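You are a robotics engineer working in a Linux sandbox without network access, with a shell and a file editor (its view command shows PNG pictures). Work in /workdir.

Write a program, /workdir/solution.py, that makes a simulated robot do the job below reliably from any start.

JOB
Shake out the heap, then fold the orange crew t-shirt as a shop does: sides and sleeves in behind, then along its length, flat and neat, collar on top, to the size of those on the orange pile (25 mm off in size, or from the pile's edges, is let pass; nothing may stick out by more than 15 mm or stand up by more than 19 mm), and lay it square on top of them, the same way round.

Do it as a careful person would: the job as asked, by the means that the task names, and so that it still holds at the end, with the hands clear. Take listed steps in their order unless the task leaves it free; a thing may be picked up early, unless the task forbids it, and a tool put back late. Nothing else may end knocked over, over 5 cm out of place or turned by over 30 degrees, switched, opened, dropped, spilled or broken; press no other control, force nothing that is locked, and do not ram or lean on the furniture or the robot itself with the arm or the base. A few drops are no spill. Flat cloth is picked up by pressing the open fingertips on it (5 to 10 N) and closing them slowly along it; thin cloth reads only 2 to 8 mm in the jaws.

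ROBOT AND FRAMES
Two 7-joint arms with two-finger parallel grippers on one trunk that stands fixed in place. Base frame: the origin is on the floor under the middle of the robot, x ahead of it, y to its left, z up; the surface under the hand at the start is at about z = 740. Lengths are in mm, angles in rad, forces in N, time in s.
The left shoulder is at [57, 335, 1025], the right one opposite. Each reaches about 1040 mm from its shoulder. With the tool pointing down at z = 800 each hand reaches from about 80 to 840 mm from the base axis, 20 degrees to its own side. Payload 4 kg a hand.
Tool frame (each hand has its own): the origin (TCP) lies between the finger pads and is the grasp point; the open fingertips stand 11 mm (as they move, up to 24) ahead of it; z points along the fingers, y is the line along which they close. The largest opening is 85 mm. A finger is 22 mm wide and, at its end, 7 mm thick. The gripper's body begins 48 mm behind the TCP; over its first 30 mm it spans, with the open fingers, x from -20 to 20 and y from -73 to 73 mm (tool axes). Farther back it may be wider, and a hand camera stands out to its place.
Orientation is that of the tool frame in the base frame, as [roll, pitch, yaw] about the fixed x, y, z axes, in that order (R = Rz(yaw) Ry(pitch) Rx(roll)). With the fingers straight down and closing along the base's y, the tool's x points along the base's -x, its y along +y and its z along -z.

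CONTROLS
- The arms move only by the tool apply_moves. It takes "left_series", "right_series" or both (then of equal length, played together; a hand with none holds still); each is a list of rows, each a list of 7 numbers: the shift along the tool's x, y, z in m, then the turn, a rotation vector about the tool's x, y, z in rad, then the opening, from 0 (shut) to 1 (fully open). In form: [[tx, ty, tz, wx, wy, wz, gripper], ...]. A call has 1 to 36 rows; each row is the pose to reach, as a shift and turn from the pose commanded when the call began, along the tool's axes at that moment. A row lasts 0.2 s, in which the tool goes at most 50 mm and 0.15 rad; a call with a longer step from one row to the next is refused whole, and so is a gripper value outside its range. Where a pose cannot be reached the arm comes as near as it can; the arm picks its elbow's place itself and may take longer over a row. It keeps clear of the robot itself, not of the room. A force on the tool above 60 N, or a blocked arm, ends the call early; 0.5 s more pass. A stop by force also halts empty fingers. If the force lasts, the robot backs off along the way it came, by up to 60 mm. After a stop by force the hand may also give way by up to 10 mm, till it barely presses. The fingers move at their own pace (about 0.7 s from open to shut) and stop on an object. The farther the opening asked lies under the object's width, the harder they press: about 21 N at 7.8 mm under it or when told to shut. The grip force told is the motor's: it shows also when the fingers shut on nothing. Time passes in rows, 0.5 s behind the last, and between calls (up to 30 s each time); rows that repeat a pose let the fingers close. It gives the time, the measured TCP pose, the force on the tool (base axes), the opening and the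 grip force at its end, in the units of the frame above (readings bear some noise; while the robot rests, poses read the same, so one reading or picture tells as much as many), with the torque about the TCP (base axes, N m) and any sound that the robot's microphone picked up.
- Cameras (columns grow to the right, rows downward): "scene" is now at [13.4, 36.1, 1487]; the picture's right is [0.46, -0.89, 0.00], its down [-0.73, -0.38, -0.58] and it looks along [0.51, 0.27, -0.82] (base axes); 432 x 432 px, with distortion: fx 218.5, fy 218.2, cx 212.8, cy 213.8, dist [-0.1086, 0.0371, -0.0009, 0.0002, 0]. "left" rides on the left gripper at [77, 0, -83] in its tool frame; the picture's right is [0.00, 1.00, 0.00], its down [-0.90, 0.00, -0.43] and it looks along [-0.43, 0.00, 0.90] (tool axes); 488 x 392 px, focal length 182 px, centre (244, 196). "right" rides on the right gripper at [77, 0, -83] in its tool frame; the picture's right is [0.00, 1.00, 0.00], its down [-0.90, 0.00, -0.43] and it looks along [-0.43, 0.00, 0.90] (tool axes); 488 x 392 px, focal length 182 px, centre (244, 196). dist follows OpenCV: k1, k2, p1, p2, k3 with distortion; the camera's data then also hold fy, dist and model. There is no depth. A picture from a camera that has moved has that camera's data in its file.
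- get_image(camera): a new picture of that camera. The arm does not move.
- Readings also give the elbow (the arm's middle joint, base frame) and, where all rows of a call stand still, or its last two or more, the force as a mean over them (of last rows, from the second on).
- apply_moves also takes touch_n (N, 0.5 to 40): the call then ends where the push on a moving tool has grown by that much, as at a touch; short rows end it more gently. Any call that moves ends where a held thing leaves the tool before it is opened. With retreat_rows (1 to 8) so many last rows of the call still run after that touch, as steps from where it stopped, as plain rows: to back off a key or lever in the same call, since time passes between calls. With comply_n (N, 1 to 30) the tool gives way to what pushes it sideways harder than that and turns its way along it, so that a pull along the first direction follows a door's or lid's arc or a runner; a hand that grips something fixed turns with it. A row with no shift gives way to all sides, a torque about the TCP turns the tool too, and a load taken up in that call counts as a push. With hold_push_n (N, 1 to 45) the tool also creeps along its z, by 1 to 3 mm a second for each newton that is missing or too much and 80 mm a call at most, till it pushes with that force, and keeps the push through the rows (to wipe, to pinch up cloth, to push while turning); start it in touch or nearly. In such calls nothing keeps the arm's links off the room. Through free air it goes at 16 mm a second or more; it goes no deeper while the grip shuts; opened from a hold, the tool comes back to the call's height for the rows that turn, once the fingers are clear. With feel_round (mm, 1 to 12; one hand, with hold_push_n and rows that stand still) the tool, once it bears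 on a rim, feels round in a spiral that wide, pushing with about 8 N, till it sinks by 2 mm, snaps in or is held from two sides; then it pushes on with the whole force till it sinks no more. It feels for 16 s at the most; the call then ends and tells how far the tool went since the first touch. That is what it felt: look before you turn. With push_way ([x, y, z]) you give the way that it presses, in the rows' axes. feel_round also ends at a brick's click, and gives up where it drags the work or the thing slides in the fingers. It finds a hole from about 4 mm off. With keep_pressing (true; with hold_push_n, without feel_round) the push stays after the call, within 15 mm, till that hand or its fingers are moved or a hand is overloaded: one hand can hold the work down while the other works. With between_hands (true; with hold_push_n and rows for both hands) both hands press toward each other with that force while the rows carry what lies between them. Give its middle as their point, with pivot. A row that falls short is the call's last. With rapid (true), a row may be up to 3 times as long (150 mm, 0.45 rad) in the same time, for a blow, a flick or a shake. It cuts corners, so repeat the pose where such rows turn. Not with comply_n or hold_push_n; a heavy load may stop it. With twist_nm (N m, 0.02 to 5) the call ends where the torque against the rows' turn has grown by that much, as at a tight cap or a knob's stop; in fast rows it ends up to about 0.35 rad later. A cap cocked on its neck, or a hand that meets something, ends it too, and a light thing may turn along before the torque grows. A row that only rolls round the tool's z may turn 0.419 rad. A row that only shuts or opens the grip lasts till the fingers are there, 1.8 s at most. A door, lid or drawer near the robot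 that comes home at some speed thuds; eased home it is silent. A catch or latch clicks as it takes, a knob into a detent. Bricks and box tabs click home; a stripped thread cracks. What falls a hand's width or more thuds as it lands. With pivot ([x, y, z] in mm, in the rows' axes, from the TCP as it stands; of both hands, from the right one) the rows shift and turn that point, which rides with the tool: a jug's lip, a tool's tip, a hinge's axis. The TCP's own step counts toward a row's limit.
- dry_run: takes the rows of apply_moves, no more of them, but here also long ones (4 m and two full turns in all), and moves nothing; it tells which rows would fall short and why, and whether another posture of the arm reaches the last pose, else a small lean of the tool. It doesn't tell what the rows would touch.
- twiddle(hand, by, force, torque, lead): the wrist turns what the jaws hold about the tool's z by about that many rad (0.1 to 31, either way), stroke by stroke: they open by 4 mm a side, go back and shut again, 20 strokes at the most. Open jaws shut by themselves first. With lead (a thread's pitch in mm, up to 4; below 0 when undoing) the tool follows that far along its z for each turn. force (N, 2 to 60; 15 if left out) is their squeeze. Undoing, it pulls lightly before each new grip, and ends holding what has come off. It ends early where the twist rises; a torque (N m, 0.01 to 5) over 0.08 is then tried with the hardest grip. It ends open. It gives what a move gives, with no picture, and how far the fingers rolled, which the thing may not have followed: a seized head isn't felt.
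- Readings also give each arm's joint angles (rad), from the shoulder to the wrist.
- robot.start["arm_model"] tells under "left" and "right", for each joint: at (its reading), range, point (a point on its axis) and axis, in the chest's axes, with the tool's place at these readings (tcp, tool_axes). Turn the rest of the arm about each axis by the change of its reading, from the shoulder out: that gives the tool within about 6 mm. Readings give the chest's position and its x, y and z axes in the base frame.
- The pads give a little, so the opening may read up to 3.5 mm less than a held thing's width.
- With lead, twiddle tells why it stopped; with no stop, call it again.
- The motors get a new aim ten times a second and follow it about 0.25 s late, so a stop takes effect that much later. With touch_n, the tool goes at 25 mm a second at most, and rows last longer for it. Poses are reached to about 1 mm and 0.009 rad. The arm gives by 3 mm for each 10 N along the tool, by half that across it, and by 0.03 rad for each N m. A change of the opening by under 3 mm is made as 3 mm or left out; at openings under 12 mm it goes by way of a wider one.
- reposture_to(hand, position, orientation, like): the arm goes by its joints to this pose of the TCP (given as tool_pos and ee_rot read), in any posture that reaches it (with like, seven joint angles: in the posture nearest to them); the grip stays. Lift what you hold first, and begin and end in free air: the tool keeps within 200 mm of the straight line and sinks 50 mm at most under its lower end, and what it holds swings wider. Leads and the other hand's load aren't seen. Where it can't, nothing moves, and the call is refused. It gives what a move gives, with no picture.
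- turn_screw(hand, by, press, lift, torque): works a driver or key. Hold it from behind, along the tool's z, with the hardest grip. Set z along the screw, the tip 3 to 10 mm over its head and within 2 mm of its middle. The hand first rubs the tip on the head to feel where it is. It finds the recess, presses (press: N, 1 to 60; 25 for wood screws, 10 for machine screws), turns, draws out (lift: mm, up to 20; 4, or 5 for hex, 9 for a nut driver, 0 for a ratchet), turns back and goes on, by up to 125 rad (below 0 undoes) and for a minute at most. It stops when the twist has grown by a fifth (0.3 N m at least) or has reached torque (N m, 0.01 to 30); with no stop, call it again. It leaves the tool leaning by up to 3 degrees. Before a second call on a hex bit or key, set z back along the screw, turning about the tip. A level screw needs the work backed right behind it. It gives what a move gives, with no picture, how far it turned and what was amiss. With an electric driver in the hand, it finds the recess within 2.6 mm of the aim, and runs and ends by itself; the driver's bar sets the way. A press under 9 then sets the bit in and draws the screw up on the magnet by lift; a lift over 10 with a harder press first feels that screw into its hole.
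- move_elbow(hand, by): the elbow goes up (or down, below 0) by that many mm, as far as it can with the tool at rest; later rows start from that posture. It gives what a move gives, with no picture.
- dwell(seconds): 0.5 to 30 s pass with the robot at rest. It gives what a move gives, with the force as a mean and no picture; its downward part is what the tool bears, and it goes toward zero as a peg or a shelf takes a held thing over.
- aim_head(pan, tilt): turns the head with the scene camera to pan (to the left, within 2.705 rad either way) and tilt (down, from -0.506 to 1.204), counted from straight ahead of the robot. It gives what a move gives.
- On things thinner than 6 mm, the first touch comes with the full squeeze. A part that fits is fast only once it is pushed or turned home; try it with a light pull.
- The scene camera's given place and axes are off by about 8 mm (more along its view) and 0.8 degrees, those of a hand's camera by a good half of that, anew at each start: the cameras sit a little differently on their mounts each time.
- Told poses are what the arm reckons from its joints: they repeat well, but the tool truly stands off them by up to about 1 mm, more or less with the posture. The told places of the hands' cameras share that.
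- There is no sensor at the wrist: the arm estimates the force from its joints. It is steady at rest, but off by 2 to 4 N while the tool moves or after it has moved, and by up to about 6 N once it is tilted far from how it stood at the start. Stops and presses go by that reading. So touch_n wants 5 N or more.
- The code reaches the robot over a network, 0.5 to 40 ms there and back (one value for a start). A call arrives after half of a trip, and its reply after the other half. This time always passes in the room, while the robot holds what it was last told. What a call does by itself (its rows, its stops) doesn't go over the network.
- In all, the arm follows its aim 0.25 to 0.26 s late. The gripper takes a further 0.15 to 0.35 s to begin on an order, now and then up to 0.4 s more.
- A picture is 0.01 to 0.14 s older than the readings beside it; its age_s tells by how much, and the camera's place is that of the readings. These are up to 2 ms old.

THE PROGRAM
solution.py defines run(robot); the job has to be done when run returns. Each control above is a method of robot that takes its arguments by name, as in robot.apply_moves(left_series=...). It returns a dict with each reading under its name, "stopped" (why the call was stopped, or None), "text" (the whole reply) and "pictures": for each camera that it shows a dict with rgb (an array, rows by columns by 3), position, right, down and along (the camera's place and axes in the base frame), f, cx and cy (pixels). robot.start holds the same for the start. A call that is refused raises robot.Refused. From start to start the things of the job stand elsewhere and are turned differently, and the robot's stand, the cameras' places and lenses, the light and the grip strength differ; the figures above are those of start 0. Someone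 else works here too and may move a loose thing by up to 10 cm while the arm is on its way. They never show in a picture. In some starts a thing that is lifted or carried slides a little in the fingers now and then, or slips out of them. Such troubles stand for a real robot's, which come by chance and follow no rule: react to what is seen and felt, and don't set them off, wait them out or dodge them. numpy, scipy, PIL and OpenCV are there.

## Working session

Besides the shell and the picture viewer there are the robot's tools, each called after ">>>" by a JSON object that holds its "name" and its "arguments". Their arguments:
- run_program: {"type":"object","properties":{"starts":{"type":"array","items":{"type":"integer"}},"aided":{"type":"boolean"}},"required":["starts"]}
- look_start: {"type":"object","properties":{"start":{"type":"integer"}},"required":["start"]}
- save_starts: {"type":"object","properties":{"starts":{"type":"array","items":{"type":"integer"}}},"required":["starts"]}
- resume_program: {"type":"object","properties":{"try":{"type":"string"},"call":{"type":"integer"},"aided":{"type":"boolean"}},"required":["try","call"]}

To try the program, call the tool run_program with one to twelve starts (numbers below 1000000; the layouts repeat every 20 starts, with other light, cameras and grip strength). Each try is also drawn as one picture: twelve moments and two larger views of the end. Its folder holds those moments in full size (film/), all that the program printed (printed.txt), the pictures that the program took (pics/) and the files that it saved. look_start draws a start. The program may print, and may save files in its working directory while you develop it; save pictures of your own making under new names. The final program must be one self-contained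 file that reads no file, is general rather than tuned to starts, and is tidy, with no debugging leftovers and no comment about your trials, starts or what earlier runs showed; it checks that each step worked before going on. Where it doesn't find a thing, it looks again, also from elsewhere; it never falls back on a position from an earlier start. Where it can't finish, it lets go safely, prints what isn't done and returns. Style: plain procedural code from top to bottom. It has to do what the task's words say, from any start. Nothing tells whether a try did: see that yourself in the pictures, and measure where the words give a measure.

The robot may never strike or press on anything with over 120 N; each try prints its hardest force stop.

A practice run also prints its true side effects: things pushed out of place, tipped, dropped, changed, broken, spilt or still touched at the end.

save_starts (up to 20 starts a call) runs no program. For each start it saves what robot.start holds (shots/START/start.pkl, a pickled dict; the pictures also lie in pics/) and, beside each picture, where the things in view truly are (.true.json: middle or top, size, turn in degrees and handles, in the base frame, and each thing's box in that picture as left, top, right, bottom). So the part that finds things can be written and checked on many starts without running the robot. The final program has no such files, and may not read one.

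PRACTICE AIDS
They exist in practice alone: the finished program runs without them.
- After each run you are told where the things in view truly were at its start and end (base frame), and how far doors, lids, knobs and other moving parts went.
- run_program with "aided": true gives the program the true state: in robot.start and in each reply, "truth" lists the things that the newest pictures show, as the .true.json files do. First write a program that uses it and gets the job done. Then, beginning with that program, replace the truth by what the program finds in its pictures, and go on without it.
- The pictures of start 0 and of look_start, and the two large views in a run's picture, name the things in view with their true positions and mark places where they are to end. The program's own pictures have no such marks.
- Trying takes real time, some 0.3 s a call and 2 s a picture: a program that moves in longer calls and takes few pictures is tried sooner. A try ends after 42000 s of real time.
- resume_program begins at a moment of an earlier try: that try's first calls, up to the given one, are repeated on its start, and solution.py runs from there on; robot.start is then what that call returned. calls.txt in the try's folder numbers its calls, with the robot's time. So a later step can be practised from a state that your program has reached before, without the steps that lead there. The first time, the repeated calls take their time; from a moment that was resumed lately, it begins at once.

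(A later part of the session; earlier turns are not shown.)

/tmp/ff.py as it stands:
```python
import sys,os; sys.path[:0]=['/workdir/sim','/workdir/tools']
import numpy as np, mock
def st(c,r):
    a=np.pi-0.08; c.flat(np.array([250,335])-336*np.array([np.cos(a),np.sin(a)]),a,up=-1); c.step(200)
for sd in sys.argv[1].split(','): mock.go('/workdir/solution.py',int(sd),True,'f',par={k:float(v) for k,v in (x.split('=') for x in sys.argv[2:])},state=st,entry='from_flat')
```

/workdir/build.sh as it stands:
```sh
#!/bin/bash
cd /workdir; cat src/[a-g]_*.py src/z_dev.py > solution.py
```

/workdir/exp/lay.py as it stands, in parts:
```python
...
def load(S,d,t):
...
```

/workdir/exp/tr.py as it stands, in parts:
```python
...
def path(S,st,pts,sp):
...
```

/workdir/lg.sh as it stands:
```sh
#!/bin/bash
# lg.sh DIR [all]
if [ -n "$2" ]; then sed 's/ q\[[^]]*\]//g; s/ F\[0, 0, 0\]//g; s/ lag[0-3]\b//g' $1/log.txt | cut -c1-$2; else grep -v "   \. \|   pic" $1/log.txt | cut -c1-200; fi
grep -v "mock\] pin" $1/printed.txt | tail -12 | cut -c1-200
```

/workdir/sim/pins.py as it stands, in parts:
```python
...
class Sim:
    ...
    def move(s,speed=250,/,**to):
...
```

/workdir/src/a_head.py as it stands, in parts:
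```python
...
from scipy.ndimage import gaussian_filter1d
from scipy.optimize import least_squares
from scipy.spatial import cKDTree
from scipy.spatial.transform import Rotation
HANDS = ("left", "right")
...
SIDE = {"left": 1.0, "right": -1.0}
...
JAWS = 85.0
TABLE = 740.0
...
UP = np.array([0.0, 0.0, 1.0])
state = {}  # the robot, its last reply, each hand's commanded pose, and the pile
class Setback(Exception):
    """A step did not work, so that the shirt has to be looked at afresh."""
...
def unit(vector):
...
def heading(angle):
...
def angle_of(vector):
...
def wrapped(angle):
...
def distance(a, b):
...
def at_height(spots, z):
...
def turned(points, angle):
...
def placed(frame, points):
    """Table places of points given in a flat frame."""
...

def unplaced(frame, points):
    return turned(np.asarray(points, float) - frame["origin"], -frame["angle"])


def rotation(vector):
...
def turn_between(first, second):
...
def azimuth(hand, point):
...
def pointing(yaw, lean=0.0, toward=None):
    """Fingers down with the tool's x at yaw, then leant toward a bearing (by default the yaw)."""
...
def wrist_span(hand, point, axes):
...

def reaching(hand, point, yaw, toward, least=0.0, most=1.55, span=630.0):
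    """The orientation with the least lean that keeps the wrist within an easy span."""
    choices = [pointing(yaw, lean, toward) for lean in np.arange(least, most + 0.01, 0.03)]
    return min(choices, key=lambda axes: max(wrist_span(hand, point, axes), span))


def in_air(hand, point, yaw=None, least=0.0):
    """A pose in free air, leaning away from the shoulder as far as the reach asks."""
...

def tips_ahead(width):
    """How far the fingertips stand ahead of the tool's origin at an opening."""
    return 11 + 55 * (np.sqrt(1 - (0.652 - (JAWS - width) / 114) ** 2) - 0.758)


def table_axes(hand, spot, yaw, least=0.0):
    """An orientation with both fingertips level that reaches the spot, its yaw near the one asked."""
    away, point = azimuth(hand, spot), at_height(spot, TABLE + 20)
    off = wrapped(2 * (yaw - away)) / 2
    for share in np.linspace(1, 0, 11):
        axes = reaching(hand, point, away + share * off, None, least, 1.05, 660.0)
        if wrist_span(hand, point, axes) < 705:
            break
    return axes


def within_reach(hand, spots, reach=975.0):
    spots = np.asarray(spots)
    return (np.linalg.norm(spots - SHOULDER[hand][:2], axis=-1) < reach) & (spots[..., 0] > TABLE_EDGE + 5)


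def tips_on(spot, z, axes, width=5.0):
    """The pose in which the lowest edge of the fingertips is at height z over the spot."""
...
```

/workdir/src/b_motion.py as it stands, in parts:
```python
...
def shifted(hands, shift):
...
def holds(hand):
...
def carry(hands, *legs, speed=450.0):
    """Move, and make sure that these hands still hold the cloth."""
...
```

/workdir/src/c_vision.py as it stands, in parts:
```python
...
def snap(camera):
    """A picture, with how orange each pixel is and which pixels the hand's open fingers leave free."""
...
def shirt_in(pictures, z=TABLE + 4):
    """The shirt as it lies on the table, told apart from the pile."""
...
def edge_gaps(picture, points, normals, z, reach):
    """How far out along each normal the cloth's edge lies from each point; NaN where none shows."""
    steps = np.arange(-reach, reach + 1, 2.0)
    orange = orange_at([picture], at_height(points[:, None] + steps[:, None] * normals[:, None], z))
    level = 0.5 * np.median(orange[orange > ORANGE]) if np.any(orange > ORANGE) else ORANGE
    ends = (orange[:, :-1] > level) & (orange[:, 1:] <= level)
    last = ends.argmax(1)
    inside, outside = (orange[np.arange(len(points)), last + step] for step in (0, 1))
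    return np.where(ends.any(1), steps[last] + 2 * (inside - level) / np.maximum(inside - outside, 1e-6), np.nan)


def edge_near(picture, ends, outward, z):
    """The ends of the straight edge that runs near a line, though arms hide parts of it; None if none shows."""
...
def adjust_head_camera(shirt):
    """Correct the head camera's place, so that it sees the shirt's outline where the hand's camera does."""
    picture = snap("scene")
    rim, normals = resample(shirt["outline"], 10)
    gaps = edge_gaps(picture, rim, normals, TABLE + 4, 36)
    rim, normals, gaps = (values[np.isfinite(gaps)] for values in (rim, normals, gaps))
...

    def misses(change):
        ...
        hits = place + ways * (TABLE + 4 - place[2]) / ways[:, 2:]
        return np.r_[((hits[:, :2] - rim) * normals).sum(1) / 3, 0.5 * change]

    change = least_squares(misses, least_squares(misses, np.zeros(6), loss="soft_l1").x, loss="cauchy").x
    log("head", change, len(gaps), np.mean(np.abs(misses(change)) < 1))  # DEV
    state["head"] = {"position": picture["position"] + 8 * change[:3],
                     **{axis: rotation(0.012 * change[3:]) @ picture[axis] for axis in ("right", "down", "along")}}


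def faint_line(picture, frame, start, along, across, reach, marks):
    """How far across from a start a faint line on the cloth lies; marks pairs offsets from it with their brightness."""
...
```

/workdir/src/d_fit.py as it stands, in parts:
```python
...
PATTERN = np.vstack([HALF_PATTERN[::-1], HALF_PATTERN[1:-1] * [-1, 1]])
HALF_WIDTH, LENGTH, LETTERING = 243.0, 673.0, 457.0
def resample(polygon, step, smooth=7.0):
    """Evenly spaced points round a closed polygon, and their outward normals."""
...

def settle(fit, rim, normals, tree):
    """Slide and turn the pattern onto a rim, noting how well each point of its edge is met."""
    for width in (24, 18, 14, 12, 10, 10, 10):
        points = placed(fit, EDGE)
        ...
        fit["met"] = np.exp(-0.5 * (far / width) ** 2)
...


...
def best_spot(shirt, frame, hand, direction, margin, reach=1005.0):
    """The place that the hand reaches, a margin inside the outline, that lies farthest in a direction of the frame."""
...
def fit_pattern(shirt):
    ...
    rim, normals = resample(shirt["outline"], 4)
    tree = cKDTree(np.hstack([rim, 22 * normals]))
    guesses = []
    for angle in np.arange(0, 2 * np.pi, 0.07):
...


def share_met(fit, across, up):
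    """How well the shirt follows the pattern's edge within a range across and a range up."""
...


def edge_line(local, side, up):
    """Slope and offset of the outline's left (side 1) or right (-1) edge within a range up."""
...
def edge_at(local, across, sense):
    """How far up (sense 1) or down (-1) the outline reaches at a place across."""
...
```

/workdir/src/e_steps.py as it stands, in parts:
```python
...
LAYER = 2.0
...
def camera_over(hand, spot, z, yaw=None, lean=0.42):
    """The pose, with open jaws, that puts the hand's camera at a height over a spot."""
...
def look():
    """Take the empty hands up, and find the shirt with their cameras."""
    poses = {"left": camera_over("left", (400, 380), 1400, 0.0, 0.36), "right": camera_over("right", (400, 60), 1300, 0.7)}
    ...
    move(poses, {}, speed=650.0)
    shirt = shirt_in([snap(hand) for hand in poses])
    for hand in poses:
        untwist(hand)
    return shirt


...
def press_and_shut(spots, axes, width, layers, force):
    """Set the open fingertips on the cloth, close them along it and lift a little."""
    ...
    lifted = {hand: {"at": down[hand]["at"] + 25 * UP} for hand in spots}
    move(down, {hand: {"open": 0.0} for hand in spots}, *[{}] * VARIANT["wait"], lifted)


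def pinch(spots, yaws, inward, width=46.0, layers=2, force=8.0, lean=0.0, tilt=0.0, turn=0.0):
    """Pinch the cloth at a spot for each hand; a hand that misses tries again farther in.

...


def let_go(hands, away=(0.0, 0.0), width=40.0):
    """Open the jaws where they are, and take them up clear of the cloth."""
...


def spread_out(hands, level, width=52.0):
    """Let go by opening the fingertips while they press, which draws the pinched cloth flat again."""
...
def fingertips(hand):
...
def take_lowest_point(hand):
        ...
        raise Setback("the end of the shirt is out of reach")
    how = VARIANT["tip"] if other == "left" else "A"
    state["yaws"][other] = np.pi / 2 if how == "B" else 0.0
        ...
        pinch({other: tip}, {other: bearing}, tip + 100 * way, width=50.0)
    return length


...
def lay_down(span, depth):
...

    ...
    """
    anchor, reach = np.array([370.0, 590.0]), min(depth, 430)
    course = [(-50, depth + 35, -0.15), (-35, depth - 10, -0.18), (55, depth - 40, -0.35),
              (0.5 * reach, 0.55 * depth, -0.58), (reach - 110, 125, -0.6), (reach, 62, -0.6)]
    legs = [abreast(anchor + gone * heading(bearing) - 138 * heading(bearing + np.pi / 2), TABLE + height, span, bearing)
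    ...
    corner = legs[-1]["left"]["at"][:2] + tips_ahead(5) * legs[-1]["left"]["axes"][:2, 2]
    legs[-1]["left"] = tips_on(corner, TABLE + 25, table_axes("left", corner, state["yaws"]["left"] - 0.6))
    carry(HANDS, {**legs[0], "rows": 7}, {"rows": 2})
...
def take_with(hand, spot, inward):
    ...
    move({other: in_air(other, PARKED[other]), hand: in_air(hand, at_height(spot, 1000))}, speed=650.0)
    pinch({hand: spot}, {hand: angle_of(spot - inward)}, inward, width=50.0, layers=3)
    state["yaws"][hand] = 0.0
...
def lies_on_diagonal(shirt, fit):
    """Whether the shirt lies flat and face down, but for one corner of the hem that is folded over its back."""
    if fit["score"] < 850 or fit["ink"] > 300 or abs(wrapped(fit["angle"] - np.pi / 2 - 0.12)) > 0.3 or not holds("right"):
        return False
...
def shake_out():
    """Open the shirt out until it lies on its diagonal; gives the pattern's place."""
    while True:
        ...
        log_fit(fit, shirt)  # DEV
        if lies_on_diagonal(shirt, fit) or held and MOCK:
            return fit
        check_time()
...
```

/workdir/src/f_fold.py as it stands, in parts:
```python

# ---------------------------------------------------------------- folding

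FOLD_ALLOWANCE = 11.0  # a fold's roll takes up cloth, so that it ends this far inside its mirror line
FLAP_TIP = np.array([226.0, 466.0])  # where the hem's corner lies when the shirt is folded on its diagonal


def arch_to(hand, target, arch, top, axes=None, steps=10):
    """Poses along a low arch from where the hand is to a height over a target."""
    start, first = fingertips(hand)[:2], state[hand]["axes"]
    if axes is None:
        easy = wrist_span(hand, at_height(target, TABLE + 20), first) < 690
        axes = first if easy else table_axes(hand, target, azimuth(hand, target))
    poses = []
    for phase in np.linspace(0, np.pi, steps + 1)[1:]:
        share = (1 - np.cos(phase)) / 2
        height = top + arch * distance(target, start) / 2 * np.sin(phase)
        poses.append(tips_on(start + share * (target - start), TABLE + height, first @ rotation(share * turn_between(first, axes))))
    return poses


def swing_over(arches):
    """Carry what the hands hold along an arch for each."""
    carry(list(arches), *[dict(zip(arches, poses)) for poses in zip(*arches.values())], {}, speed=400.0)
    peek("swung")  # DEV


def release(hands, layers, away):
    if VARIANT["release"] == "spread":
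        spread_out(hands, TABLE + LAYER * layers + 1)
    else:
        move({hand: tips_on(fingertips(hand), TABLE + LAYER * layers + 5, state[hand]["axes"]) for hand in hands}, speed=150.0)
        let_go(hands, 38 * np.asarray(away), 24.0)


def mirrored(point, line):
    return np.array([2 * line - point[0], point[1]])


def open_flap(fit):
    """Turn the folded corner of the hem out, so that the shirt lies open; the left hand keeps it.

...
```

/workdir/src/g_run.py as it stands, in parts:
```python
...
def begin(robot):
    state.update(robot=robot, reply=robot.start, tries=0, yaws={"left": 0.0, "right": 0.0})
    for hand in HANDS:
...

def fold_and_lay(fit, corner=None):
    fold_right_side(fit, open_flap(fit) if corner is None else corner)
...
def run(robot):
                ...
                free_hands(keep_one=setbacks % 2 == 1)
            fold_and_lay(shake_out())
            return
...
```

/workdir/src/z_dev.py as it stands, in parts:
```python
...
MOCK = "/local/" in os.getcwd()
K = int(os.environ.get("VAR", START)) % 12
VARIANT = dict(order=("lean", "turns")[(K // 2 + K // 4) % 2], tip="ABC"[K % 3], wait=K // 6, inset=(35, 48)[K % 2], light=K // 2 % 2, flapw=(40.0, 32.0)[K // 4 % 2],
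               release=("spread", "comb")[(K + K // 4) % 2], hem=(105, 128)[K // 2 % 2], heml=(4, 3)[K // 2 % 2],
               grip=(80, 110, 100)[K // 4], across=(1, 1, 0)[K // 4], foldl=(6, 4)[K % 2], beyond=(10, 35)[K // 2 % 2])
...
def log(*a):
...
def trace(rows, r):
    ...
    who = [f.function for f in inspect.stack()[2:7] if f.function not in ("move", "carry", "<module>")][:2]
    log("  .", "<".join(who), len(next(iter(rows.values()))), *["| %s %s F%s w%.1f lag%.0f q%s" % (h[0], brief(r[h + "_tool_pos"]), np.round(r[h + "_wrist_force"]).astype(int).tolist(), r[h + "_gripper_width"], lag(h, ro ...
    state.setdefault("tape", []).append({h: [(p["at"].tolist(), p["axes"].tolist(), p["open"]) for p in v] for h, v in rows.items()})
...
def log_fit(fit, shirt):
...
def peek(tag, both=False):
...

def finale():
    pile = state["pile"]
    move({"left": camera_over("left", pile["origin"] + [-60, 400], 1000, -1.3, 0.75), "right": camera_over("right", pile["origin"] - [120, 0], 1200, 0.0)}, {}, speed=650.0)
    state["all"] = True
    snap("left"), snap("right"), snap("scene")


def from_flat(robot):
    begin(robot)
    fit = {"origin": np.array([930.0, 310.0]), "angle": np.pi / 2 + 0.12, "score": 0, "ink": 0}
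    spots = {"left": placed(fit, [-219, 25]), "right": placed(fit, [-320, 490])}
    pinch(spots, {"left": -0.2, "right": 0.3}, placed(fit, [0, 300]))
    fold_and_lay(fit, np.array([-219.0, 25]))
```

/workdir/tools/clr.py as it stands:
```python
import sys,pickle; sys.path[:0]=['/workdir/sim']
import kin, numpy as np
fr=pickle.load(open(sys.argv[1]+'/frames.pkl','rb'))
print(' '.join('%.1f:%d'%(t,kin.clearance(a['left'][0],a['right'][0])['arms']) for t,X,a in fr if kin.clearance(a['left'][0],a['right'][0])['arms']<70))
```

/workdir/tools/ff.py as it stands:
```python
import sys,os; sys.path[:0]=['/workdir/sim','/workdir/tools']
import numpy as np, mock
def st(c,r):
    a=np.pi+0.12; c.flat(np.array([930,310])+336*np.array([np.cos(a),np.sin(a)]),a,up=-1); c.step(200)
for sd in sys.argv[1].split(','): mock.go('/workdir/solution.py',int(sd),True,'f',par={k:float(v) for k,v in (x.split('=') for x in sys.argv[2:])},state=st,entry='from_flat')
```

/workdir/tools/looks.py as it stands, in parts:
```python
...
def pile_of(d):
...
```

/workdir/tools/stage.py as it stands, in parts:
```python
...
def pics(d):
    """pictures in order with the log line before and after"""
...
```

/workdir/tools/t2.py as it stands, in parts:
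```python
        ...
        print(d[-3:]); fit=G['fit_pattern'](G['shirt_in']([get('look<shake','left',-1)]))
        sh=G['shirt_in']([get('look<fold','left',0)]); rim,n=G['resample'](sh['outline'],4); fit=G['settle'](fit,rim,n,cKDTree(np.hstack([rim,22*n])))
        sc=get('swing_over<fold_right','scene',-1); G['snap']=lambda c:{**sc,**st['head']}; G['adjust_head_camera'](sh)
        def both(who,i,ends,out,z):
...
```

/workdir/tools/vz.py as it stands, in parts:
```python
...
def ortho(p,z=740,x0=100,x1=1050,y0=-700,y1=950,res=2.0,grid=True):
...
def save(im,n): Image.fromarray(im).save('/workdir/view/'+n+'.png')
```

```bash
cd /workdir; python3 - <<'E'
def sub(p,a,b):
    s=open(p).read(); assert s.count(a)==1,(p,a,s.count(a)); open(p,'w').write(s.replace(a,b))
def between(p,a,b,new):
    s=open(p).read(); i=s.index(a); j=s.index(b,i) if b else len(s); open(p,'w').write(s[:i]+new+s[j:])
A,C,D,E,F,G='src/a_head.py','src/c_vision.py','src/d_fit.py','src/e_steps.py','src/f_fold.py','src/g_run.py'
sub(A,"from scipy.optimize import least_squares\n","")
between(A,"def table_axes","def within_reach",'''def table_axes(hand, spot, yaw=None, least=0.0):
    """An orientation with both fingertips level that reaches the spot, its yaw near the one asked."""
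    away = azimuth(hand, spot)
    off = 0.0 if yaw is None else wrapped(2 * (yaw - away)) / 2
    choices = [pointing(away + share * off, lean) for share in np.linspace(1, 0, 11) for lean in np.arange(least, 1.07, 0.02)]
    return min(choices, key=lambda axes: max(wrist_span(hand, tips_on(spot, TABLE, axes)["at"], axes), 712.0))


''')
between(A,"def reaching","def tips_ahead",'''def in_air(hand, point, yaw=None):
    """A pose in free air, leaning away from the shoulder as far as the reach asks."""
    point, away = np.asarray(point, float), azimuth(hand, point)
    choices = [pointing(away if yaw is None else yaw, lean, away) for lean in np.arange(0, 1.56, 0.03)]
    return {"at": point, "axes": min(choices, key=lambda axes: max(wrist_span(hand, point, axes), 630.0))}


''')
sub(A,"def unplaced(frame","""def mirrored(point, line):
    along = unit(line[1] - line[0])
    return 2 * (line[0] + (point - line[0]) @ along * along) - point


def unplaced(frame""")
sub(C,"    last = ends.argmax(1)\n","    last = ends.shape[1] - 1 - ends[:, ::-1].argmax(1)\n")
between(C,"    change = least_squares",'    state["head"] =','''    effects = np.stack([misses(step) - misses(np.zeros(6)) for step in np.eye(6)], 1)
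    change = np.zeros(6)
    for width in (20, 12, 8, 6, 4, 4, 3, 3):
        weighted = effects.T / (1 + (misses(change) / width) ** 2) ** 2
        change -= np.linalg.solve(weighted @ effects + 30 * np.eye(6), weighted @ misses(change) + 30 * change)
    log("head", change, len(gaps), np.mean(np.abs(misses(change)) < 3))  # DEV
''')
sub(C,"return np.r_[((hits[:, :2] - rim) * normals).sum(1) / 3, 0.5 * change]","return ((hits[:, :2] - rim) * normals).sum(1)")
sub(D,'''def settle(fit, rim, normals, tree):
    """Slide and turn the pattern onto a rim, noting how well each point of its edge is met."""
''','''def settle(fit, rim, normals):
    """Slide and turn the pattern onto a rim, noting how well each point of its edge is met."""
    fit, tree = dict(fit), cKDTree(np.hstack([rim, 22 * normals]))
''')
sub(D,'''    tree = cKDTree(np.hstack([rim, 22 * normals]))
    guesses''','''    guesses''')
sub(D,"rim, normals, tree)\n        spill","rim, normals)\n        spill")
sub(D,"def share_met",'''def follow(fit):
    """Where the pattern lies now that it may have been dragged a little, as the head's camera sees it."""
    points, normals = resample(placed(fit, PATTERN), 4)
    gaps = edge_gaps(snap("scene"), points, normals, TABLE + 4, 50)
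    if np.isfinite(gaps).sum() < 50:
        raise Setback("the shirt was dragged away")
    return settle(fit, (points + gaps[:, None] * normals)[np.isfinite(gaps)], normals[np.isfinite(gaps)])


def share_met''')
sub(E,'''    shirt = shirt_in([snap(hand) for hand in poses])
''','''    shirt = shirt_in([snap(hand) for hand in poses])
    if shirt["area"] > 190000:
        adjust_head_camera(shirt)
''')
sub(E,''' *[{}] * VARIANT["wait"], lifted)''',''' lifted)''')
between(E,"def pinch(","def let_go",'''def pinch(spots, axes, inward, width, layers=2, force=8.0, tilt=0.0, thick=1.0):
    """Pinch the cloth at a spot for each hand; a hand that gets too little tries again farther in.

    With a tilt, the outer finger stands lower than the inner one, and scoops up the edge.
    """
    closing = {hand: axes[hand][:, 1] * np.sign(axes[hand][:2, 1] @ (inward - spots[hand])) for hand in spots}
    axes = {hand: rotation(tilt * np.cross(closing[hand], UP)) @ axes[hand] for hand in spots}
    for deeper in (0, 8, 16):
        wanting = [hand for hand in spots if not holds(hand) or state["reply"][hand + "_gripper_width"] < thick]
        if not wanting:
            break
        if any(holds(hand) for hand in wanting):
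            spread_out(wanting, TABLE + LAYER * layers, width)
        again = {hand: spots[hand] + deeper * unit(inward - spots[hand]) for hand in wanting}
        log("pinch", again, width + 1.5 * deeper)  # DEV
        press_and_shut(again, axes, min(width + 1.5 * deeper, JAWS), layers, force + deeper / 6)
    if not all(holds(hand) for hand in spots):
        let_go(list(spots))
        raise Setback("the fingers closed on nothing")


''')
between(E,'    how = VARIANT["tip"]','    return length','''    axes = table_axes(other, tip, bearing)
    if other == "left":  # turned about, so that its wrist has room to turn with the shirt later
        move({other: {"axes": pointing(1.2)}}, speed=650.0)
        axes = table_axes(other, tip, bearing - 0.25) @ rotation(np.pi * UP)
    state["yaws"][other] = np.pi / 2 if other == "left" else 0.0
    pinch({other: tip}, {other: axes}, tip + 100 * way, 50.0)
''')
sub(E,'''pinch({hand: spot}, {hand: angle_of(spot - inward)}, inward, width=50.0, layers=3)''','''pinch({hand: spot}, {hand: table_axes(hand, spot, angle_of(spot - inward))}, inward, 50.0, layers=3)''')
sub(E,'''anchor, reach = np.array([370.0, 590.0]), min(depth, 430)
    course = [(-50, depth + 35, -0.15), (-35, depth - 10, -0.18), (55, depth - 40, -0.35),
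              (0.5 * reach, 0.55 * depth, -0.58), (reach - 110, 125, -0.6), (reach, 62, -0.6)]''','''anchor, reach = np.array([376.0, 595.0]), min(depth, 430)
    course = [(-50, depth + 35, -0.2), (-35, depth - 10, -0.24), (55, depth - 40, -0.43),
              (0.5 * reach, 0.55 * depth, -0.66), (reach - 110, 125, -0.68), (reach, 62, -0.68)]''')
sub(E,'state["yaws"]["left"] - 0.6))','state["yaws"]["left"] - 0.68))')
sub(E,'np.pi / 2 - 0.12)) > 0.3','np.pi / 2 - 0.08)) > 0.25')
sub(E,'''    """Take the empty hands up, and find the shirt with their cameras."""''','''    """Take the empty hands up, and find the shirt with their cameras."""''')
sub(E,'''    shirt = shirt_in([snap(hand) for hand in poses])
''','''    pictures = [snap(hand) for hand in poses]
    shirt = {**shirt_in(pictures), "picture": pictures[0]}
''')
sub(E,'''gives the pattern's place."""''','''gives it and the pattern's place."""''')
sub(E,'''or held and MOCK:
            return fit''','''or held and MOCK:
            return shirt, fit''')
open(F,'w').write('''

# ---------------------------------------------------------------- folding

def arch(start, target, axes, height):
    """Poses along a low arch, from a hand's pose to a height over a target."""
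    first = (start["at"] + tips_ahead(5) * start["axes"][:, 2])[:2]
    poses = []
    for phase in np.linspace(0, np.pi, 11)[1:]:
        share = (1 - np.cos(phase)) / 2
        poses.append(tips_on(first + share * (target - first), TABLE + height + 0.42 * distance(target, first) * np.sin(phase),
                             start["axes"] @ rotation(share * turn_between(start["axes"], axes))))
    return poses


def swing_over(arches):
    """Carry what the hands hold along an arch for each."""
    carry(list(arches), *[dict(zip(arches, poses)) for poses in zip(*arches.values())], {}, speed=400.0)


def fold_over(frame, ends, outward, slack, ending, layers):
    """Carry what the hands hold over a line, draw it on till the crease lies on that line, and let go.

    The first swing stays short by each hand's slack; ending gives each hand's last yaw and least lean.
    """
    line, outward = placed(frame, ends), turned(outward, frame["angle"])
    starts = {hand: dict(state[hand]) for hand in HANDS}
    targets = {hand: mirrored(fingertips(hand)[:2], line + slack[hand] * outward) for hand in HANDS}
    way_back, first = {hand: [] for hand in HANDS}, 0
    for _ in range(4):
        arches = {hand: arch(starts[hand], targets[hand], table_axes(hand, targets[hand], *ending[hand]), LAYER * layers + 12) for hand in HANDS}
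        swing_over({hand: way_back[hand] + arches[hand][first:] for hand in HANDS})
        crease = edge_near(snap("scene"), line, outward, TABLE + layers + 2)
        if crease is None:
            break
        shifts = {hand: mirrored(mirrored(targets[hand], crease), line) - targets[hand] for hand in HANDS}
        short = [-shifts[hand] @ outward for hand in HANDS]
        log("short", short)  # DEV
        if max(short) < 11 and min(short) > -16:
            break
        targets = {hand: targets[hand] + shifts[hand] * min(1, 90 / distance(shifts[hand], 0)) for hand in HANDS}
        way_back, first = ({hand: arches[hand][-2:3:-1] for hand in HANDS}, 5) if min(short) < -16 else ({hand: [] for hand in HANDS}, -1)
    move(shifted(HANDS, -7 * UP), speed=150.0)
    let_go(HANDS, -38 * outward, 24.0)


def open_flap(shirt, fit):
    """Turn the folded corner of the hem out, so that the shirt lies open; the left hand keeps it.

    The corner is found by the hem's stitching and the shadow of the side's edge.
    """
    stitch = 208 + faint_line(shirt["picture"], fit, np.array([208, 430]), np.array([0, -150]), [1, 0], 33, [(-7, 0.5), (0, -1), (7, 0.5)])
    edge = 480 + faint_line(shirt["picture"], fit, np.array([180, 480]), np.array([-110, 0]), [0, 1], 48, [(-4, 1), (3, -1)])
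    log("flap", stitch, edge)  # DEV
    spot = placed(fit, [stitch + VARIANT["flapu"], edge - 17])
    pinch({"left": spot}, {"left": table_axes("left", spot, 1.5)}, placed(fit, [0, 247]), 32.0, layers=4.5, force=6.0)
    target = placed(fit, np.array([17 - HALF_WIDTH, 17]) + VARIANT["short"] * np.array([0.7, 0.7]))
    swing_over({"left": arch(state["left"], target, table_axes("left", target), 16)})
    fit = follow(fit)
    log_fit(fit, shirt)  # DEV
    if share_met(fit, (-85, 400), (100, 700)) < 0.35:
        raise Setback("the shirt did not open flat")
    return fit


def strip_width(up):
    """How wide the shirt is folded: a little narrower toward the hem, which is to lie hidden."""
    return state["pile"]["size"][1] + np.interp(up, [0, 600], [-30, 4])


def fold_right_side(fit):
    """Fold the side whose sleeve and corner the hands hold onto the back."""
    move(shifted(["right"], 15 * UP))
    fold_over(fit, [[-strip_width(up) / 2, up] for up in (20, 560)], [-1, 0], {"left": 38, "right": 58},
              {"left": (None, 0.0), "right": (0.9, 0.65)}, 5)


def fold_left_side(shirt, fit):
    """Fold the other side onto the back, so that the strip is as wide as the pile."""
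    other = edge_line(unplaced(fit, shirt["outline"]), -1, (40, 580))
    ends = [[np.polyval(other, up) + strip_width(up), up] for up in (20, 560)]
    points = {"right": best_spot(shirt, fit, "right", [1, 0.5], 16), "left": best_spot(shirt, fit, "left", [1, -1], 16)}
    log("side", points, ends, np.polyval(other, [20, 560]))  # DEV
    if points["left"][0] - ends[0][0] < 45 or points["right"][0] - ends[1][0] < 90:
        raise Setback("a side does not lie out for folding")
    spots = {hand: placed(fit, points[hand]) for hand in HANDS}
    pinch(spots, {hand: table_axes(hand, spots[hand], None, lean) for hand, lean in zip(HANDS, (0.55, 0.8))}, placed(fit, [0, 300]), 40.0, thick=2.6)
    fold_over(fit, ends, [1, 0], {"left": 28, "right": 50}, {"left": (None, 0.55), "right": (None, 0.25)}, 6)


def strip_in(shirt, fit):
    """The pattern's frame, set square on the folded shirt, and the outline in it."""
    local = unplaced(fit, shirt["outline"])
    low, high = local[:, 1].min(), local[:, 1].max()
    sides = np.array([edge_line(local, side, (low + 40, high - 80)) for side in (-1, 1)])
    log("strip", [[np.polyval(line, v) for v in (low, high)] for line in sides], low, high)  # DEV
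    middle = sides.mean(0)
    frame = {"origin": placed(fit, [middle[1], 0]), "angle": fit["angle"] - middle[0]}
    return frame, unplaced(frame, shirt["outline"])


def fold_length(shirt, fit):
    """Fold the hem up over the back, so that the packet is as long as those on the pile; gives the strip's frame."""
    frame, local = strip_in(shirt, fit)
    crease, bearing = local[:, 1].max() - state["pile"]["size"][0], frame["angle"] - np.pi / 2
    spots = {}
    for hand in HANDS:
        up = edge_at(local, 90 * SIDE[hand], -1) + VARIANT["hemv"]
        spots[hand] = placed(frame, [np.polyval(edge_line(local, SIDE[hand], (up + 15, up + 90)), up) - VARIANT["hemu"] * SIDE[hand], up])
    pinch(spots, {hand: table_axes(hand, spots[hand]) for hand in HANDS}, placed(frame, [0, 130]), 2 * VARIANT["hemu"] + 16.0, layers=3, tilt=0.1, thick=3.6)
    fold_over(frame, [[-125, crease], [125, crease]], [0, -1], {"left": 55, "right": 55}, {"left": (bearing, 0.0), "right": (bearing + 0.15, 0.15)}, 10)
    return frame


def holding(middle, z, bearing, half, yaws, lean=0.0):
    """Both hands with their fingertips to either side of a point, across a bearing, and leant toward it."""
    poses = {}
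    for hand in HANDS:
        tips = at_height(middle + SIDE[hand] * half * heading(bearing + np.pi / 2), z)
        turn = at_height(-0.15 * SIDE[hand] * heading(bearing) - lean * heading(bearing + np.pi / 2), 0)
        axes = rotation(turn) @ in_air(hand, tips, bearing + yaws[hand])["axes"]
        poses[hand] = {"at": tips - tips_ahead(5) * axes[:, 2], "axes": axes}
    return poses


def lift_onto_pile(shirt, fit):
    """Lift the packet by its fold, and lay it on the pile with its front up and its collar away."""
    pile = state["pile"]
    frame, local = strip_in(shirt, fit)
    half = VARIANT["grip"]
    crease = [edge_at(local, SIDE[hand] * half, -1) for hand in HANDS]
    length = local[:, 1].max() - np.mean(crease)
    log("packet", crease, length, frame["angle"] - fit["angle"])  # DEV
    spots = {hand: placed(frame, [SIDE[hand] * half, up + 18]) for hand, up in zip(HANDS, crease)}
    start, bearing = np.mean(list(spots.values()), axis=0), frame["angle"] - np.pi / 2
    pinch(spots, {hand: table_axes(hand, spots[hand], bearing - SIDE[hand] * 1.45, 0.2) for hand in HANDS}, shirt["middle"],
          64.0, layers=VARIANT["foldl"], tilt=VARIANT["tilt"], thick=5.0)
    yaws = {hand: angle_of(state[hand]["axes"][:, 0]) - bearing for hand in HANDS}
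    clear = pile["top"] + length + 20
    way = -(length - 15) * heading(bearing)
    rising = [holding(start + 0.7 * (1 - np.cos(phase)) * way, TABLE + 25 + (length - 15) * np.sin(phase), bearing, half, yaws)
              for phase in (0.4, 0.8, 1.2, 1.57)]
    far, near = length / 2 + VARIANT["beyond"], -length / 2 + 18
    carry(HANDS, *rising, holding(start + 0.5 * way, clear, bearing, half, yaws),
          holding(placed(pile, [far, 0]), clear, pile["angle"], half, yaws), {"rows": 2}, speed=350.0)
    peek("over pile")  # DEV
    lean = VARIANT["lean"] * np.clip((placed(pile, [near, 0])[0] - 215) / 333, 0, 0.55)
    course = [(far, length - 10, 0), (far - 40, length - 40, 0), (far - 120, length - 115, 0), (near + 120, 135, 0.3), (near + 40, 60, 0.8), (near, 22, 1)]
    carry(HANDS, *[holding(placed(pile, [along, 0]), pile["top"] + height, pile["angle"], half, yaws, share * lean)
                   for along, height, share in course], {}, speed=250.0)
    peek("on pile")  # DEV
    let_go(HANDS, -60 * heading(pile["angle"]), 30.0)
''')
between(G,"def fold_and_lay","def run",'''def fold_and_lay(fit):
    state["folding"] = True  # DEV
    fold_right_side(fit)
    shirt = look()
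    fit = settle(fit, *resample(shirt["outline"], 4))
    log_fit(fit, shirt)  # DEV
    fold_left_side(shirt, fit)
    frame = fold_length(look(), fit)
    lift_onto_pile(look(), frame)
    finale()  # DEV


''')
sub(G,"fold_and_lay(shake_out())","fold_and_lay(open_flap(*shake_out()))")
sub(G,'tries=0, ','tries=0, head={}, ')
Z='src/z_dev.py'
between(Z,"VARIANT = dict(","LOG = ",'''VARIANT = dict(flapu=(4, -4)[K // 2 % 2], short=(40, 20, 55)[K % 3], hemv=(14, 22)[K // 6], hemu=(14, 20)[K % 2],
               grip=(110, 90)[K // 3 % 2], foldl=(4, 3)[K // 2 % 2], tilt=(0.16, 0.1)[K // 6], beyond=(10, 30)[(K + K // 4) % 2], lean=K % 2)
T0 = time.time()
''')
sub(Z,'''r["stopped"] or "")''','''r["stopped"] or "", "t%d" % (time.time() - T0))''')
between(Z,"def finale","def from_flat",'''def finale():
    pile = state["pile"]
    spot = placed(pile, [-190, 0])
    move({"left": camera_over("left", pile["origin"] + [-60, 400], 1000, -1.3, 0.75), "right": camera_over("right", spot + [0, 60], 1200, 0.0)}, {}, speed=650.0)
    state["all"] = True
    snap("left"), snap("right"), snap("scene")
    move({"right": camera_over("right", spot - [0, 60], 1200, 0.0)}, {"rows": 2}, speed=650.0)
    snap("right")


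''')
between(Z,"def from_flat",None,'''def from_flat(robot):
    begin(robot)
    fit = {"origin": np.array([930.0, 250.0]), "angle": np.pi / 2 + 0.07, "score": 0, "ink": 0}
    spots = {"left": placed(fit, [-222, 20]), "right": placed(fit, [-280, 540])}
    pinch(spots, {"left": table_axes("left", spots["left"]), "right": table_axes("right", spots["right"], -0.68)}, placed(fit, [0, 300]), 40.0)
    fold_and_lay(follow(fit))
''')
E
sed -i 's/a=np.pi+0.12; c.flat(np.array(\[930,310\])/a=np.pi+0.07; c.flat(np.array([930,250])/' tools/ff.py
sed -i "s/G\['settle'\](fit,rim,n,cKDTree(np.hstack(\[rim,22\*n\])))/G['settle'](fit,rim,n)/" tools/t2.py
./build.sh; python3 tools/t2.py runs/011_start1{24,25,26,27,32} | tr '\n' ' ' | sed 's/ 1[23][0-9] /\n&/g; s/swing_over<//g; s/  */ /g'; echo; python3 - <<'E'
import json,glob
for k in range(20):
    f=glob.glob(f'/workdir/shots/{k}/pics/*scene.true.json') or glob.glob(f'/workdir/shots/{k}/*scene*true.json')
    t=json.load(open(f[0])); t=t['things'] if isinstance(t,dict) else t
    print(k,[(x.get('centre') or x.get('middle') or x.get('top'),x.get('turn')) for x in t if x['name'].startswith('folded')][-1:] if k else [x for x in t if x['name'].startswith('folded')])
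E
```

```text
124 head [ 1.28 0.2 -1.12 -0.39 -0.43 0.76] 199 0.87 fold_right edge 13 0.18 0.96 [ 7.23 -0.92] edge 25 0.06 0.89 [-9.9 6.87] fold_left edge 40 0.04 0.96 [ 5.9 -14.19] edge 40 0.04 0.96 [ 7.84 -12.77] fold_length edge 32 0.04 0.77 [19.76 -4.76] edge 40 0.04 0.96 [-5.09 -9.22]
 125 head [-0.86 0.44 -0.21 0.78 -0.44 -0.64] 197 0.78 fold_right edge 15 0.09 0.94 [-19.75 -8.97] edge 24 0.09 0.75 [ -2.6 -55.32] fold_left edge 38 0.09 0.96 [33.24 2.45] edge 36 0.09 0.91 [45.52 -5.09] fold_length edge 26 0.32 0.91 [ 27.4 -24.77] edge 29 0.3 0.96 [ 16.3 -29.28]
 126 head [-1.35 -0.84 0.88 -0.84 0.05 -0.7 ] 182 0.49 fold_right edge 28 0.21 0.84 [-70.37 -25.74] edge 32 0.23 0.96 [-65.28 -25.34] fold_left edge 39 0.06 0.96 [53.72 -3.3 ] edge 35 0.16 0.96 [56.34 1.98] fold_length edge 37 0.11 0.96 [ -1.33 -17.64] edge 37 0.11 0.96 [-18.24 -32.58]
 127 head [ 0.82 0.06 -0.59 -0.34 -0.06 0.54] 165 0.7 fold_right edge 23 0.35 0.87 [-75.49 -30.09] edge 26 0.37 0.96 [-79.38 -28.68] fold_left edge 25 0.39 0.96 [48.63 -5.8 ] edge 29 0.04 0.96 [52.22 -1.47] fold_length edge 38 0.09 0.96 [ 3.86 -9.96] edge 40 0.04 0.96 [-14.55 -17.29]
 132 head [ 0.89 -0.32 -0.48 -1.08 -0.13 -0.66] 141 0.51 fold_right edge 35 0.04 0.84 [-58.24 -29.73] edge 33 0.21 0.96 [-62.67 -27.49] fold_left edge 39 0.06 0.96 [40.71 -2.89] edge 37 0.11 0.96 [43.52 3.54] fold_length edge 25 0.39 0.96 [ 15.77 -39.01] edge 36 0.13 0.96 [-20.2 -46.57] 
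0 [{'name': 'folded crew t-shirt', 'centre': [588.0, -189.0, 769.0], 'size': [286.0, 372.0, 20.0], 'yaw': -91.0, 'tilt': 0, 'foot_top_z': [760.0, 779.0], 'box': [287, 194, 374, 290]}, {'name': 'folded crew t-shirt', 'centre': [605.0, -187.0, 749.0], 'size': [286.0, 372.0, 20.0], 'yaw': -94.0, 'tilt': 0, 'foot_top_z': [736.0, 762.0], 'box': [283, 217, 357, 290]}]
1 []
2 []
3 []
4 [([594.0, -199.0, 749.0], None)]
5 [([633.0, -205.0, 749.0], None)]
6 [([529.0, -183.0, 749.0], None)]
7 []
8 []
9 []
10 [([560.0, -180.0, 749.0], None)]
11 []
12 []
13 []
14 [([586.0, -187.0, 749.0], None)]
15 [([547.0, -200.0, 749.0], None)]
16 [([570.0, -244.0, 749.0], None)]
17 [([576.0, -252.0, 769.0], None)]
18 [([563.0, -205.0, 749.0], None)]
19 []
```

```bash
cd /workdir; cat > tools/t4.py <<'E'
import sys,glob,re,os,json; sys.path[:0]=['/workdir/tools','/workdir/sim']
import numpy as np, cv2, vz
from stage import pics
from looks import G,pile_of
T={}
for k in range(20):
    for f in glob.glob(f'/workdir/shots/{k}/pics/*.true.json'):
        t=json.load(open(f)); t=t['things'] if isinstance(t,dict) else t
        for x in t:
            if x['name'].startswith('folded'): T.setdefault(k,{})[x['centre'][2]]=x
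print({k:len(v) for k,v in T.items()})
ims=[]
for d in sys.argv[1:]:
    k=int(d[-3:])%20; p=pile_of(d); t=T.get(k,{})
    print(d[-3:],p['origin'],p['size'],np.degrees(p['angle']).round(1),[(np.round(p['origin']-x['centre'][:2]).tolist(),round(np.degrees(p['angle'])-x['yaw']-90,1),x['size'][:2]) for z,x in sorted(t.items(),reverse=True)])
    f=[f for f,w,l in pics(d) if 'find_pile' in w][-1]; o=p['origin']
    im=vz.ortho(vz.load(f),776,o[0]-240,o[0]+240,o[1]-200,o[1]+200,1.3,False).copy()
    for z,x in t.items():
        c=G['placed'](dict(origin=np.array(x['centre'][:2]),angle=np.radians(x['yaw']+90)),np.array([[1,1],[1,-1],[-1,-1],[-1,1]])*[186,143])
        if z>760: cv2.polylines(im,[np.round(np.stack([(o[1]+200-c[:,1])/1.3,(o[0]+240-c[:,0])/1.3],1)).astype(np.int32)],True,(0,255,0))
    if any(z>760 for z in t): ims.append(im)
ims=ims[:10]
while len(ims)%5: ims.append(ims[0]*0)
vz.save(np.vstack([np.hstack(ims[i:i+5]) for i in range(0,len(ims),5)]),'t4')
E
python3 tools/t4.py runs/010_start1{12,13,14,16,17,18,19,20,21,22,23} runs/011_start1{24,25,26,27,28,31,32,33,34,35}
```

```text
{0: 2, 4: 2, 5: 2, 6: 2, 10: 2, 14: 2, 15: 2, 16: 2, 17: 1, 18: 2}
112 [ 758. -199.] [378. 291.] -9.7 []
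113 [ 681. -325.] [365. 282.] 6.3 []
114 [ 570. -187.] [365. 281.] -10.3 [([0.0, 1.0], np.float64(-0.3), [286.0, 372.0]), ([-16.0, 0.0], np.float64(1.7), [286.0, 372.0])]
116 [ 557. -245.] [363. 277.] -12.6 [([2.0, 3.0], np.float64(-0.6), [286.0, 372.0]), ([-13.0, -1.0], np.float64(2.4), [286.0, 372.0])]
117 [ 577. -253.] [362. 280.] 11.5 [([1.0, -1.0], np.float64(-0.5), [286.0, 372.0])]
118 [ 552. -217.] [359. 275.] 5.7 [([3.0, 0.0], np.float64(-1.3), [286.0, 372.0]), ([-11.0, -12.0], np.float64(1.7), [286.0, 372.0])]
119 [ 607. -229.] [370. 284.] 4.6 []
120 [ 587. -186.] [369. 285.] -0.6 [([-1.0, 3.0], np.float64(0.4), [286.0, 372.0]), ([-18.0, 1.0], np.float64(3.4), [286.0, 372.0])]
121 [ 673. -243.] [366. 283.] 12.0 []
122 [ 665. -302.] [369. 285.] 14.3 []
123 [ 612. -312.] [359. 279.] -0.6 []
124 [ 578. -207.] [372. 287.] 3.4 [([0.0, 1.0], np.float64(-0.6), [286.0, 372.0]), ([-16.0, -8.0], np.float64(2.4), [286.0, 372.0])]
125 [ 611. -191.] [370. 286.] -3.4 [([-5.0, 12.0], np.float64(-0.4), [286.0, 372.0]), ([-22.0, 14.0], np.float64(2.6), [286.0, 372.0])]
126 [ 524. -191.] [368. 281.] -14.9 [([10.0, -2.0], np.float64(0.1), [286.0, 372.0]), ([-5.0, -8.0], np.float64(2.1), [286.0, 372.0])]
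127 [ 565. -298.] [356. 276.] 2.9 []
128 [ 688. -195.] [367. 283.] 10.3 []
131 [ 630. -313.] [372. 287.] -2.9 []
132 [ 752. -202.] [372. 285.] -10.3 []
133 [ 674. -328.] [366. 283.] 5.7 []
134 [ 565. -188.] [363. 280.] -10.3 [([-5.0, 0.0], np.float64(-0.3), [286.0, 372.0]), ([-21.0, -1.0], np.float64(1.7), [286.0, 372.0])]
135 [ 530. -200.] [366. 281.] -2.3 [([0.0, 1.0], np.float64(-1.3), [286.0, 372.0]), ([-17.0, 0.0], np.float64(1.7), [286.0, 372.0])]
```

View /workdir/view/t4.png

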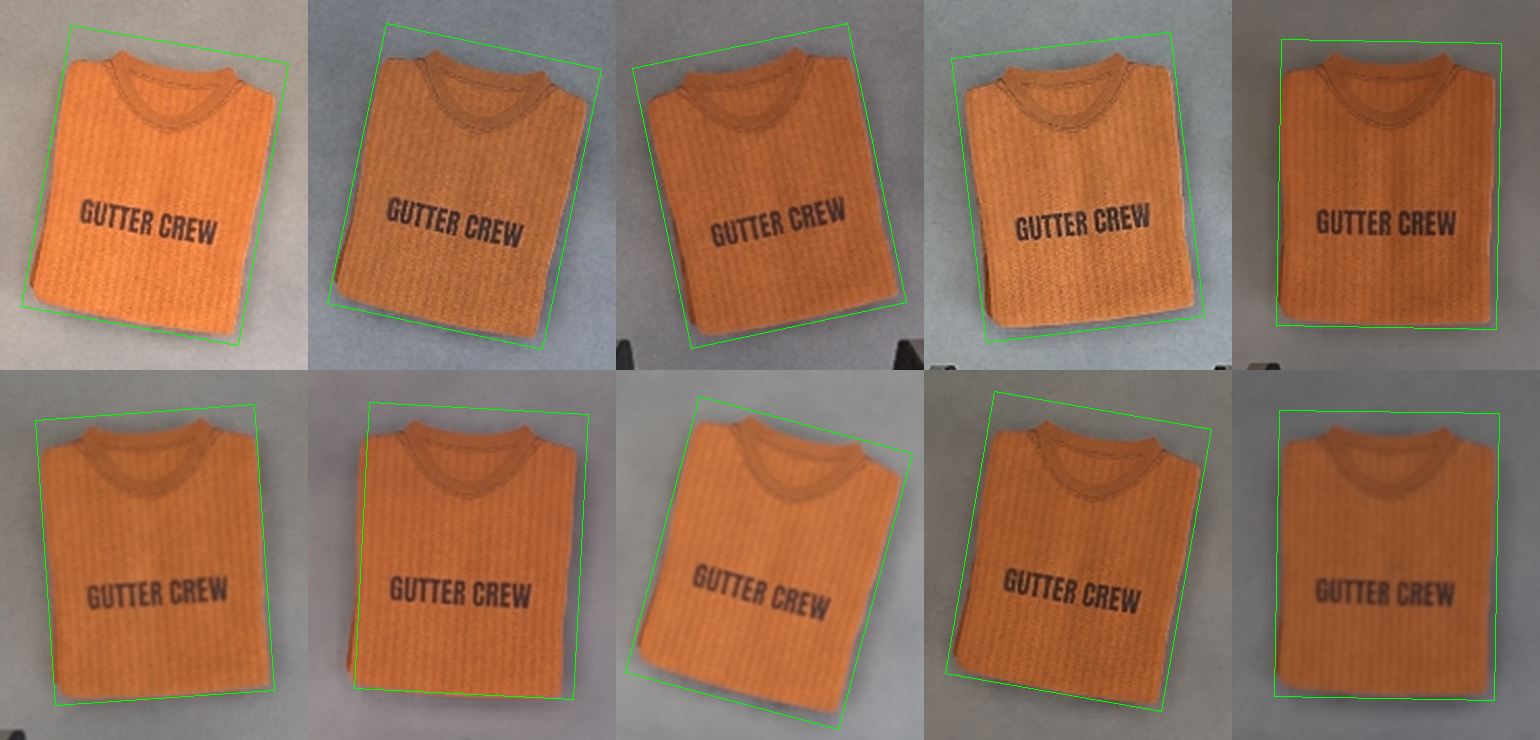

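```bash
cd /workdir; ./build.sh; export OMP_NUM_THREADS=1 OPENBLAS_NUM_THREADS=1; (timeout 560 python3 tools/ff.py 12,13 > /tmp/ff.out 2>&1 &) ; TL=40 timeout 560 python3 sim/mock.py solution.py 1 aided=1 2>&1 | tail -5; cat /tmp/ff.out | tail; for d in local/f_12 local/f_13 local/m_1; do echo == $d; ./lg.sh $d; python3 tools/clr.py $d; done
```

```text
== local/f_12
6.3 pile {origin=[739,-200] angle=-0.17 size=[360,282] top=779}
6.3 pinch {left=[926,27] right=[411,-67]} 40
13.3 edge 34 0.04 0.82 [6.03,26]
13.3 short [11,51]
14.2 edge 33 0.04 0.79 [0.44,7.56]
14.2 short [0.64,14]
15.1 edge 33 0.04 0.79 [1.98,-2.58]
15.1 short [4.11,-4.65]
19.1 head [0.59,-1.28,0.07,-0.81,0.06,0.19] 196 0.88
19.1 FIT {score=0 origin=[925,259] angle=1.67 ink=0 face=None area=263 neck=0.71 sh=[0.38,0.96] sl=[0.00,0.68] side=[0.00,0.98] hem=[0.03,0.95]}
19.1 side {right=[340,490] left=[225,22]} [[107,20],[148,560]] [-145,-135]
19.1 pinch {left=[882,481] right=[405,550]} 40
24.8 pinch {left=[876,475] right=[410,543]} 52
30.1 edge 19 0.04 0.96 [21,19]
30.1 short [42,37]
31.0 edge 40 0.04 0.96 [-2.64,14]
31.0 short [-3.89,25]
31.9 edge 40 0.04 0.96 [-0.20,-2.58]
31.9 short [-0.56,-4.65]
36.0 strip [[-143,-143],[106,151]] -5.14 662
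36.0 pinch {left=[903,353] right=[914,126]} 44
41.7 pinch {left=[898,347] right=[908,131]} 56
46.5 pinch {left=[893,341] right=[902,136]} 68
51.9 edge 22 0.46 0.96 [16,-10]
51.9 short [-19,23]
== local/f_13
== local/m_1
4.9 pile {origin=[664,-253] angle=0.23 size=[363,281] top=779}
6.2 FIT {score=470 origin=[990,131] angle=1.36 ink=0.00 face=None area=71 neck=0.84 sh=[0.62,0.53] sl=[0.00,0.00] side=[0.00,0.00] hem=[0.00,0.00]}
7.3 pinch {right=[351,104]} 50
13.9 hang right 740
16.8 trail 212 702
18.5 pinch {left=[658,172]} 50
25.8 span 642 720 653
28.5 depth 406
30.8 lay
37.6 head [0.17,-0.10,-0.94,-0.50,0.60,-0.60] 196 0.60
37.6 FIT {score=952 origin=[920,267] angle=1.73 ink=0.00 face=None area=195 neck=0.79 sh=[0.52,0.72] sl=[0.15,0.65] side=[0.00,0.61] hem=[0.00,0.15]}
37.6 crease [-0.95,265] 31 [-202,560]
37.6 faint 9 5.09
37.6 faint 1.85 5.68
37.6 flap 192 528
37.6 pinch {left=[384,379]} 32
45.7 FIT {score=952 origin=[954,253] angle=1.52 ink=0.00 face=None area=195 neck=0.00 sh=[0.00,0.00] sl=[0.00,0.00] side=[0.75,0.00] hem=[0.79,0.00]}
45.7 SETBACK the shirt did not open flat
49.0 FIT {score=507 origin=[674,585] angle=3.04 ink=0.00 face=None area=114 neck=0.44 sh=[0.95,0.00] sl=[0.36,0.00] side=[0.34,0.00] hem=[0.00,0.00]}
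out of time
END t=50 active=42 real=84 maxF=14 {'arms': (135, 19.4), 'mast': (73, 31.4), 'table': (63, 20.8), 'wall': (115, 46.2), 'self': (150, 40.4)}
Traceback (most recent call last):
  File "/workdir/tools/clr.py", line 3, in <module>
    fr=pickle.load(open(sys.argv[1]+'/frames.pkl','rb'))
                   ~~~~^^^^^^^^^^^^^^^^^^^^^^^^^^^^^^^^
FileNotFoundError: [Errno 2] No such file or directory: 'local/f_12/frames.pkl'
grep: local/f_13/log.txt: No such file or directory
grep: local/f_13/printed.txt: No such file or directory
Traceback (most recent call last):
  File "/workdir/tools/clr.py", line 3, in <module>
    fr=pickle.load(open(sys.argv[1]+'/frames.pkl','rb'))
                   ~~~~^^^^^^^^^^^^^^^^^^^^^^^^^^^^^^^^
FileNotFoundError: [Errno 2] No such file or directory: 'local/f_13/frames.pkl'
```

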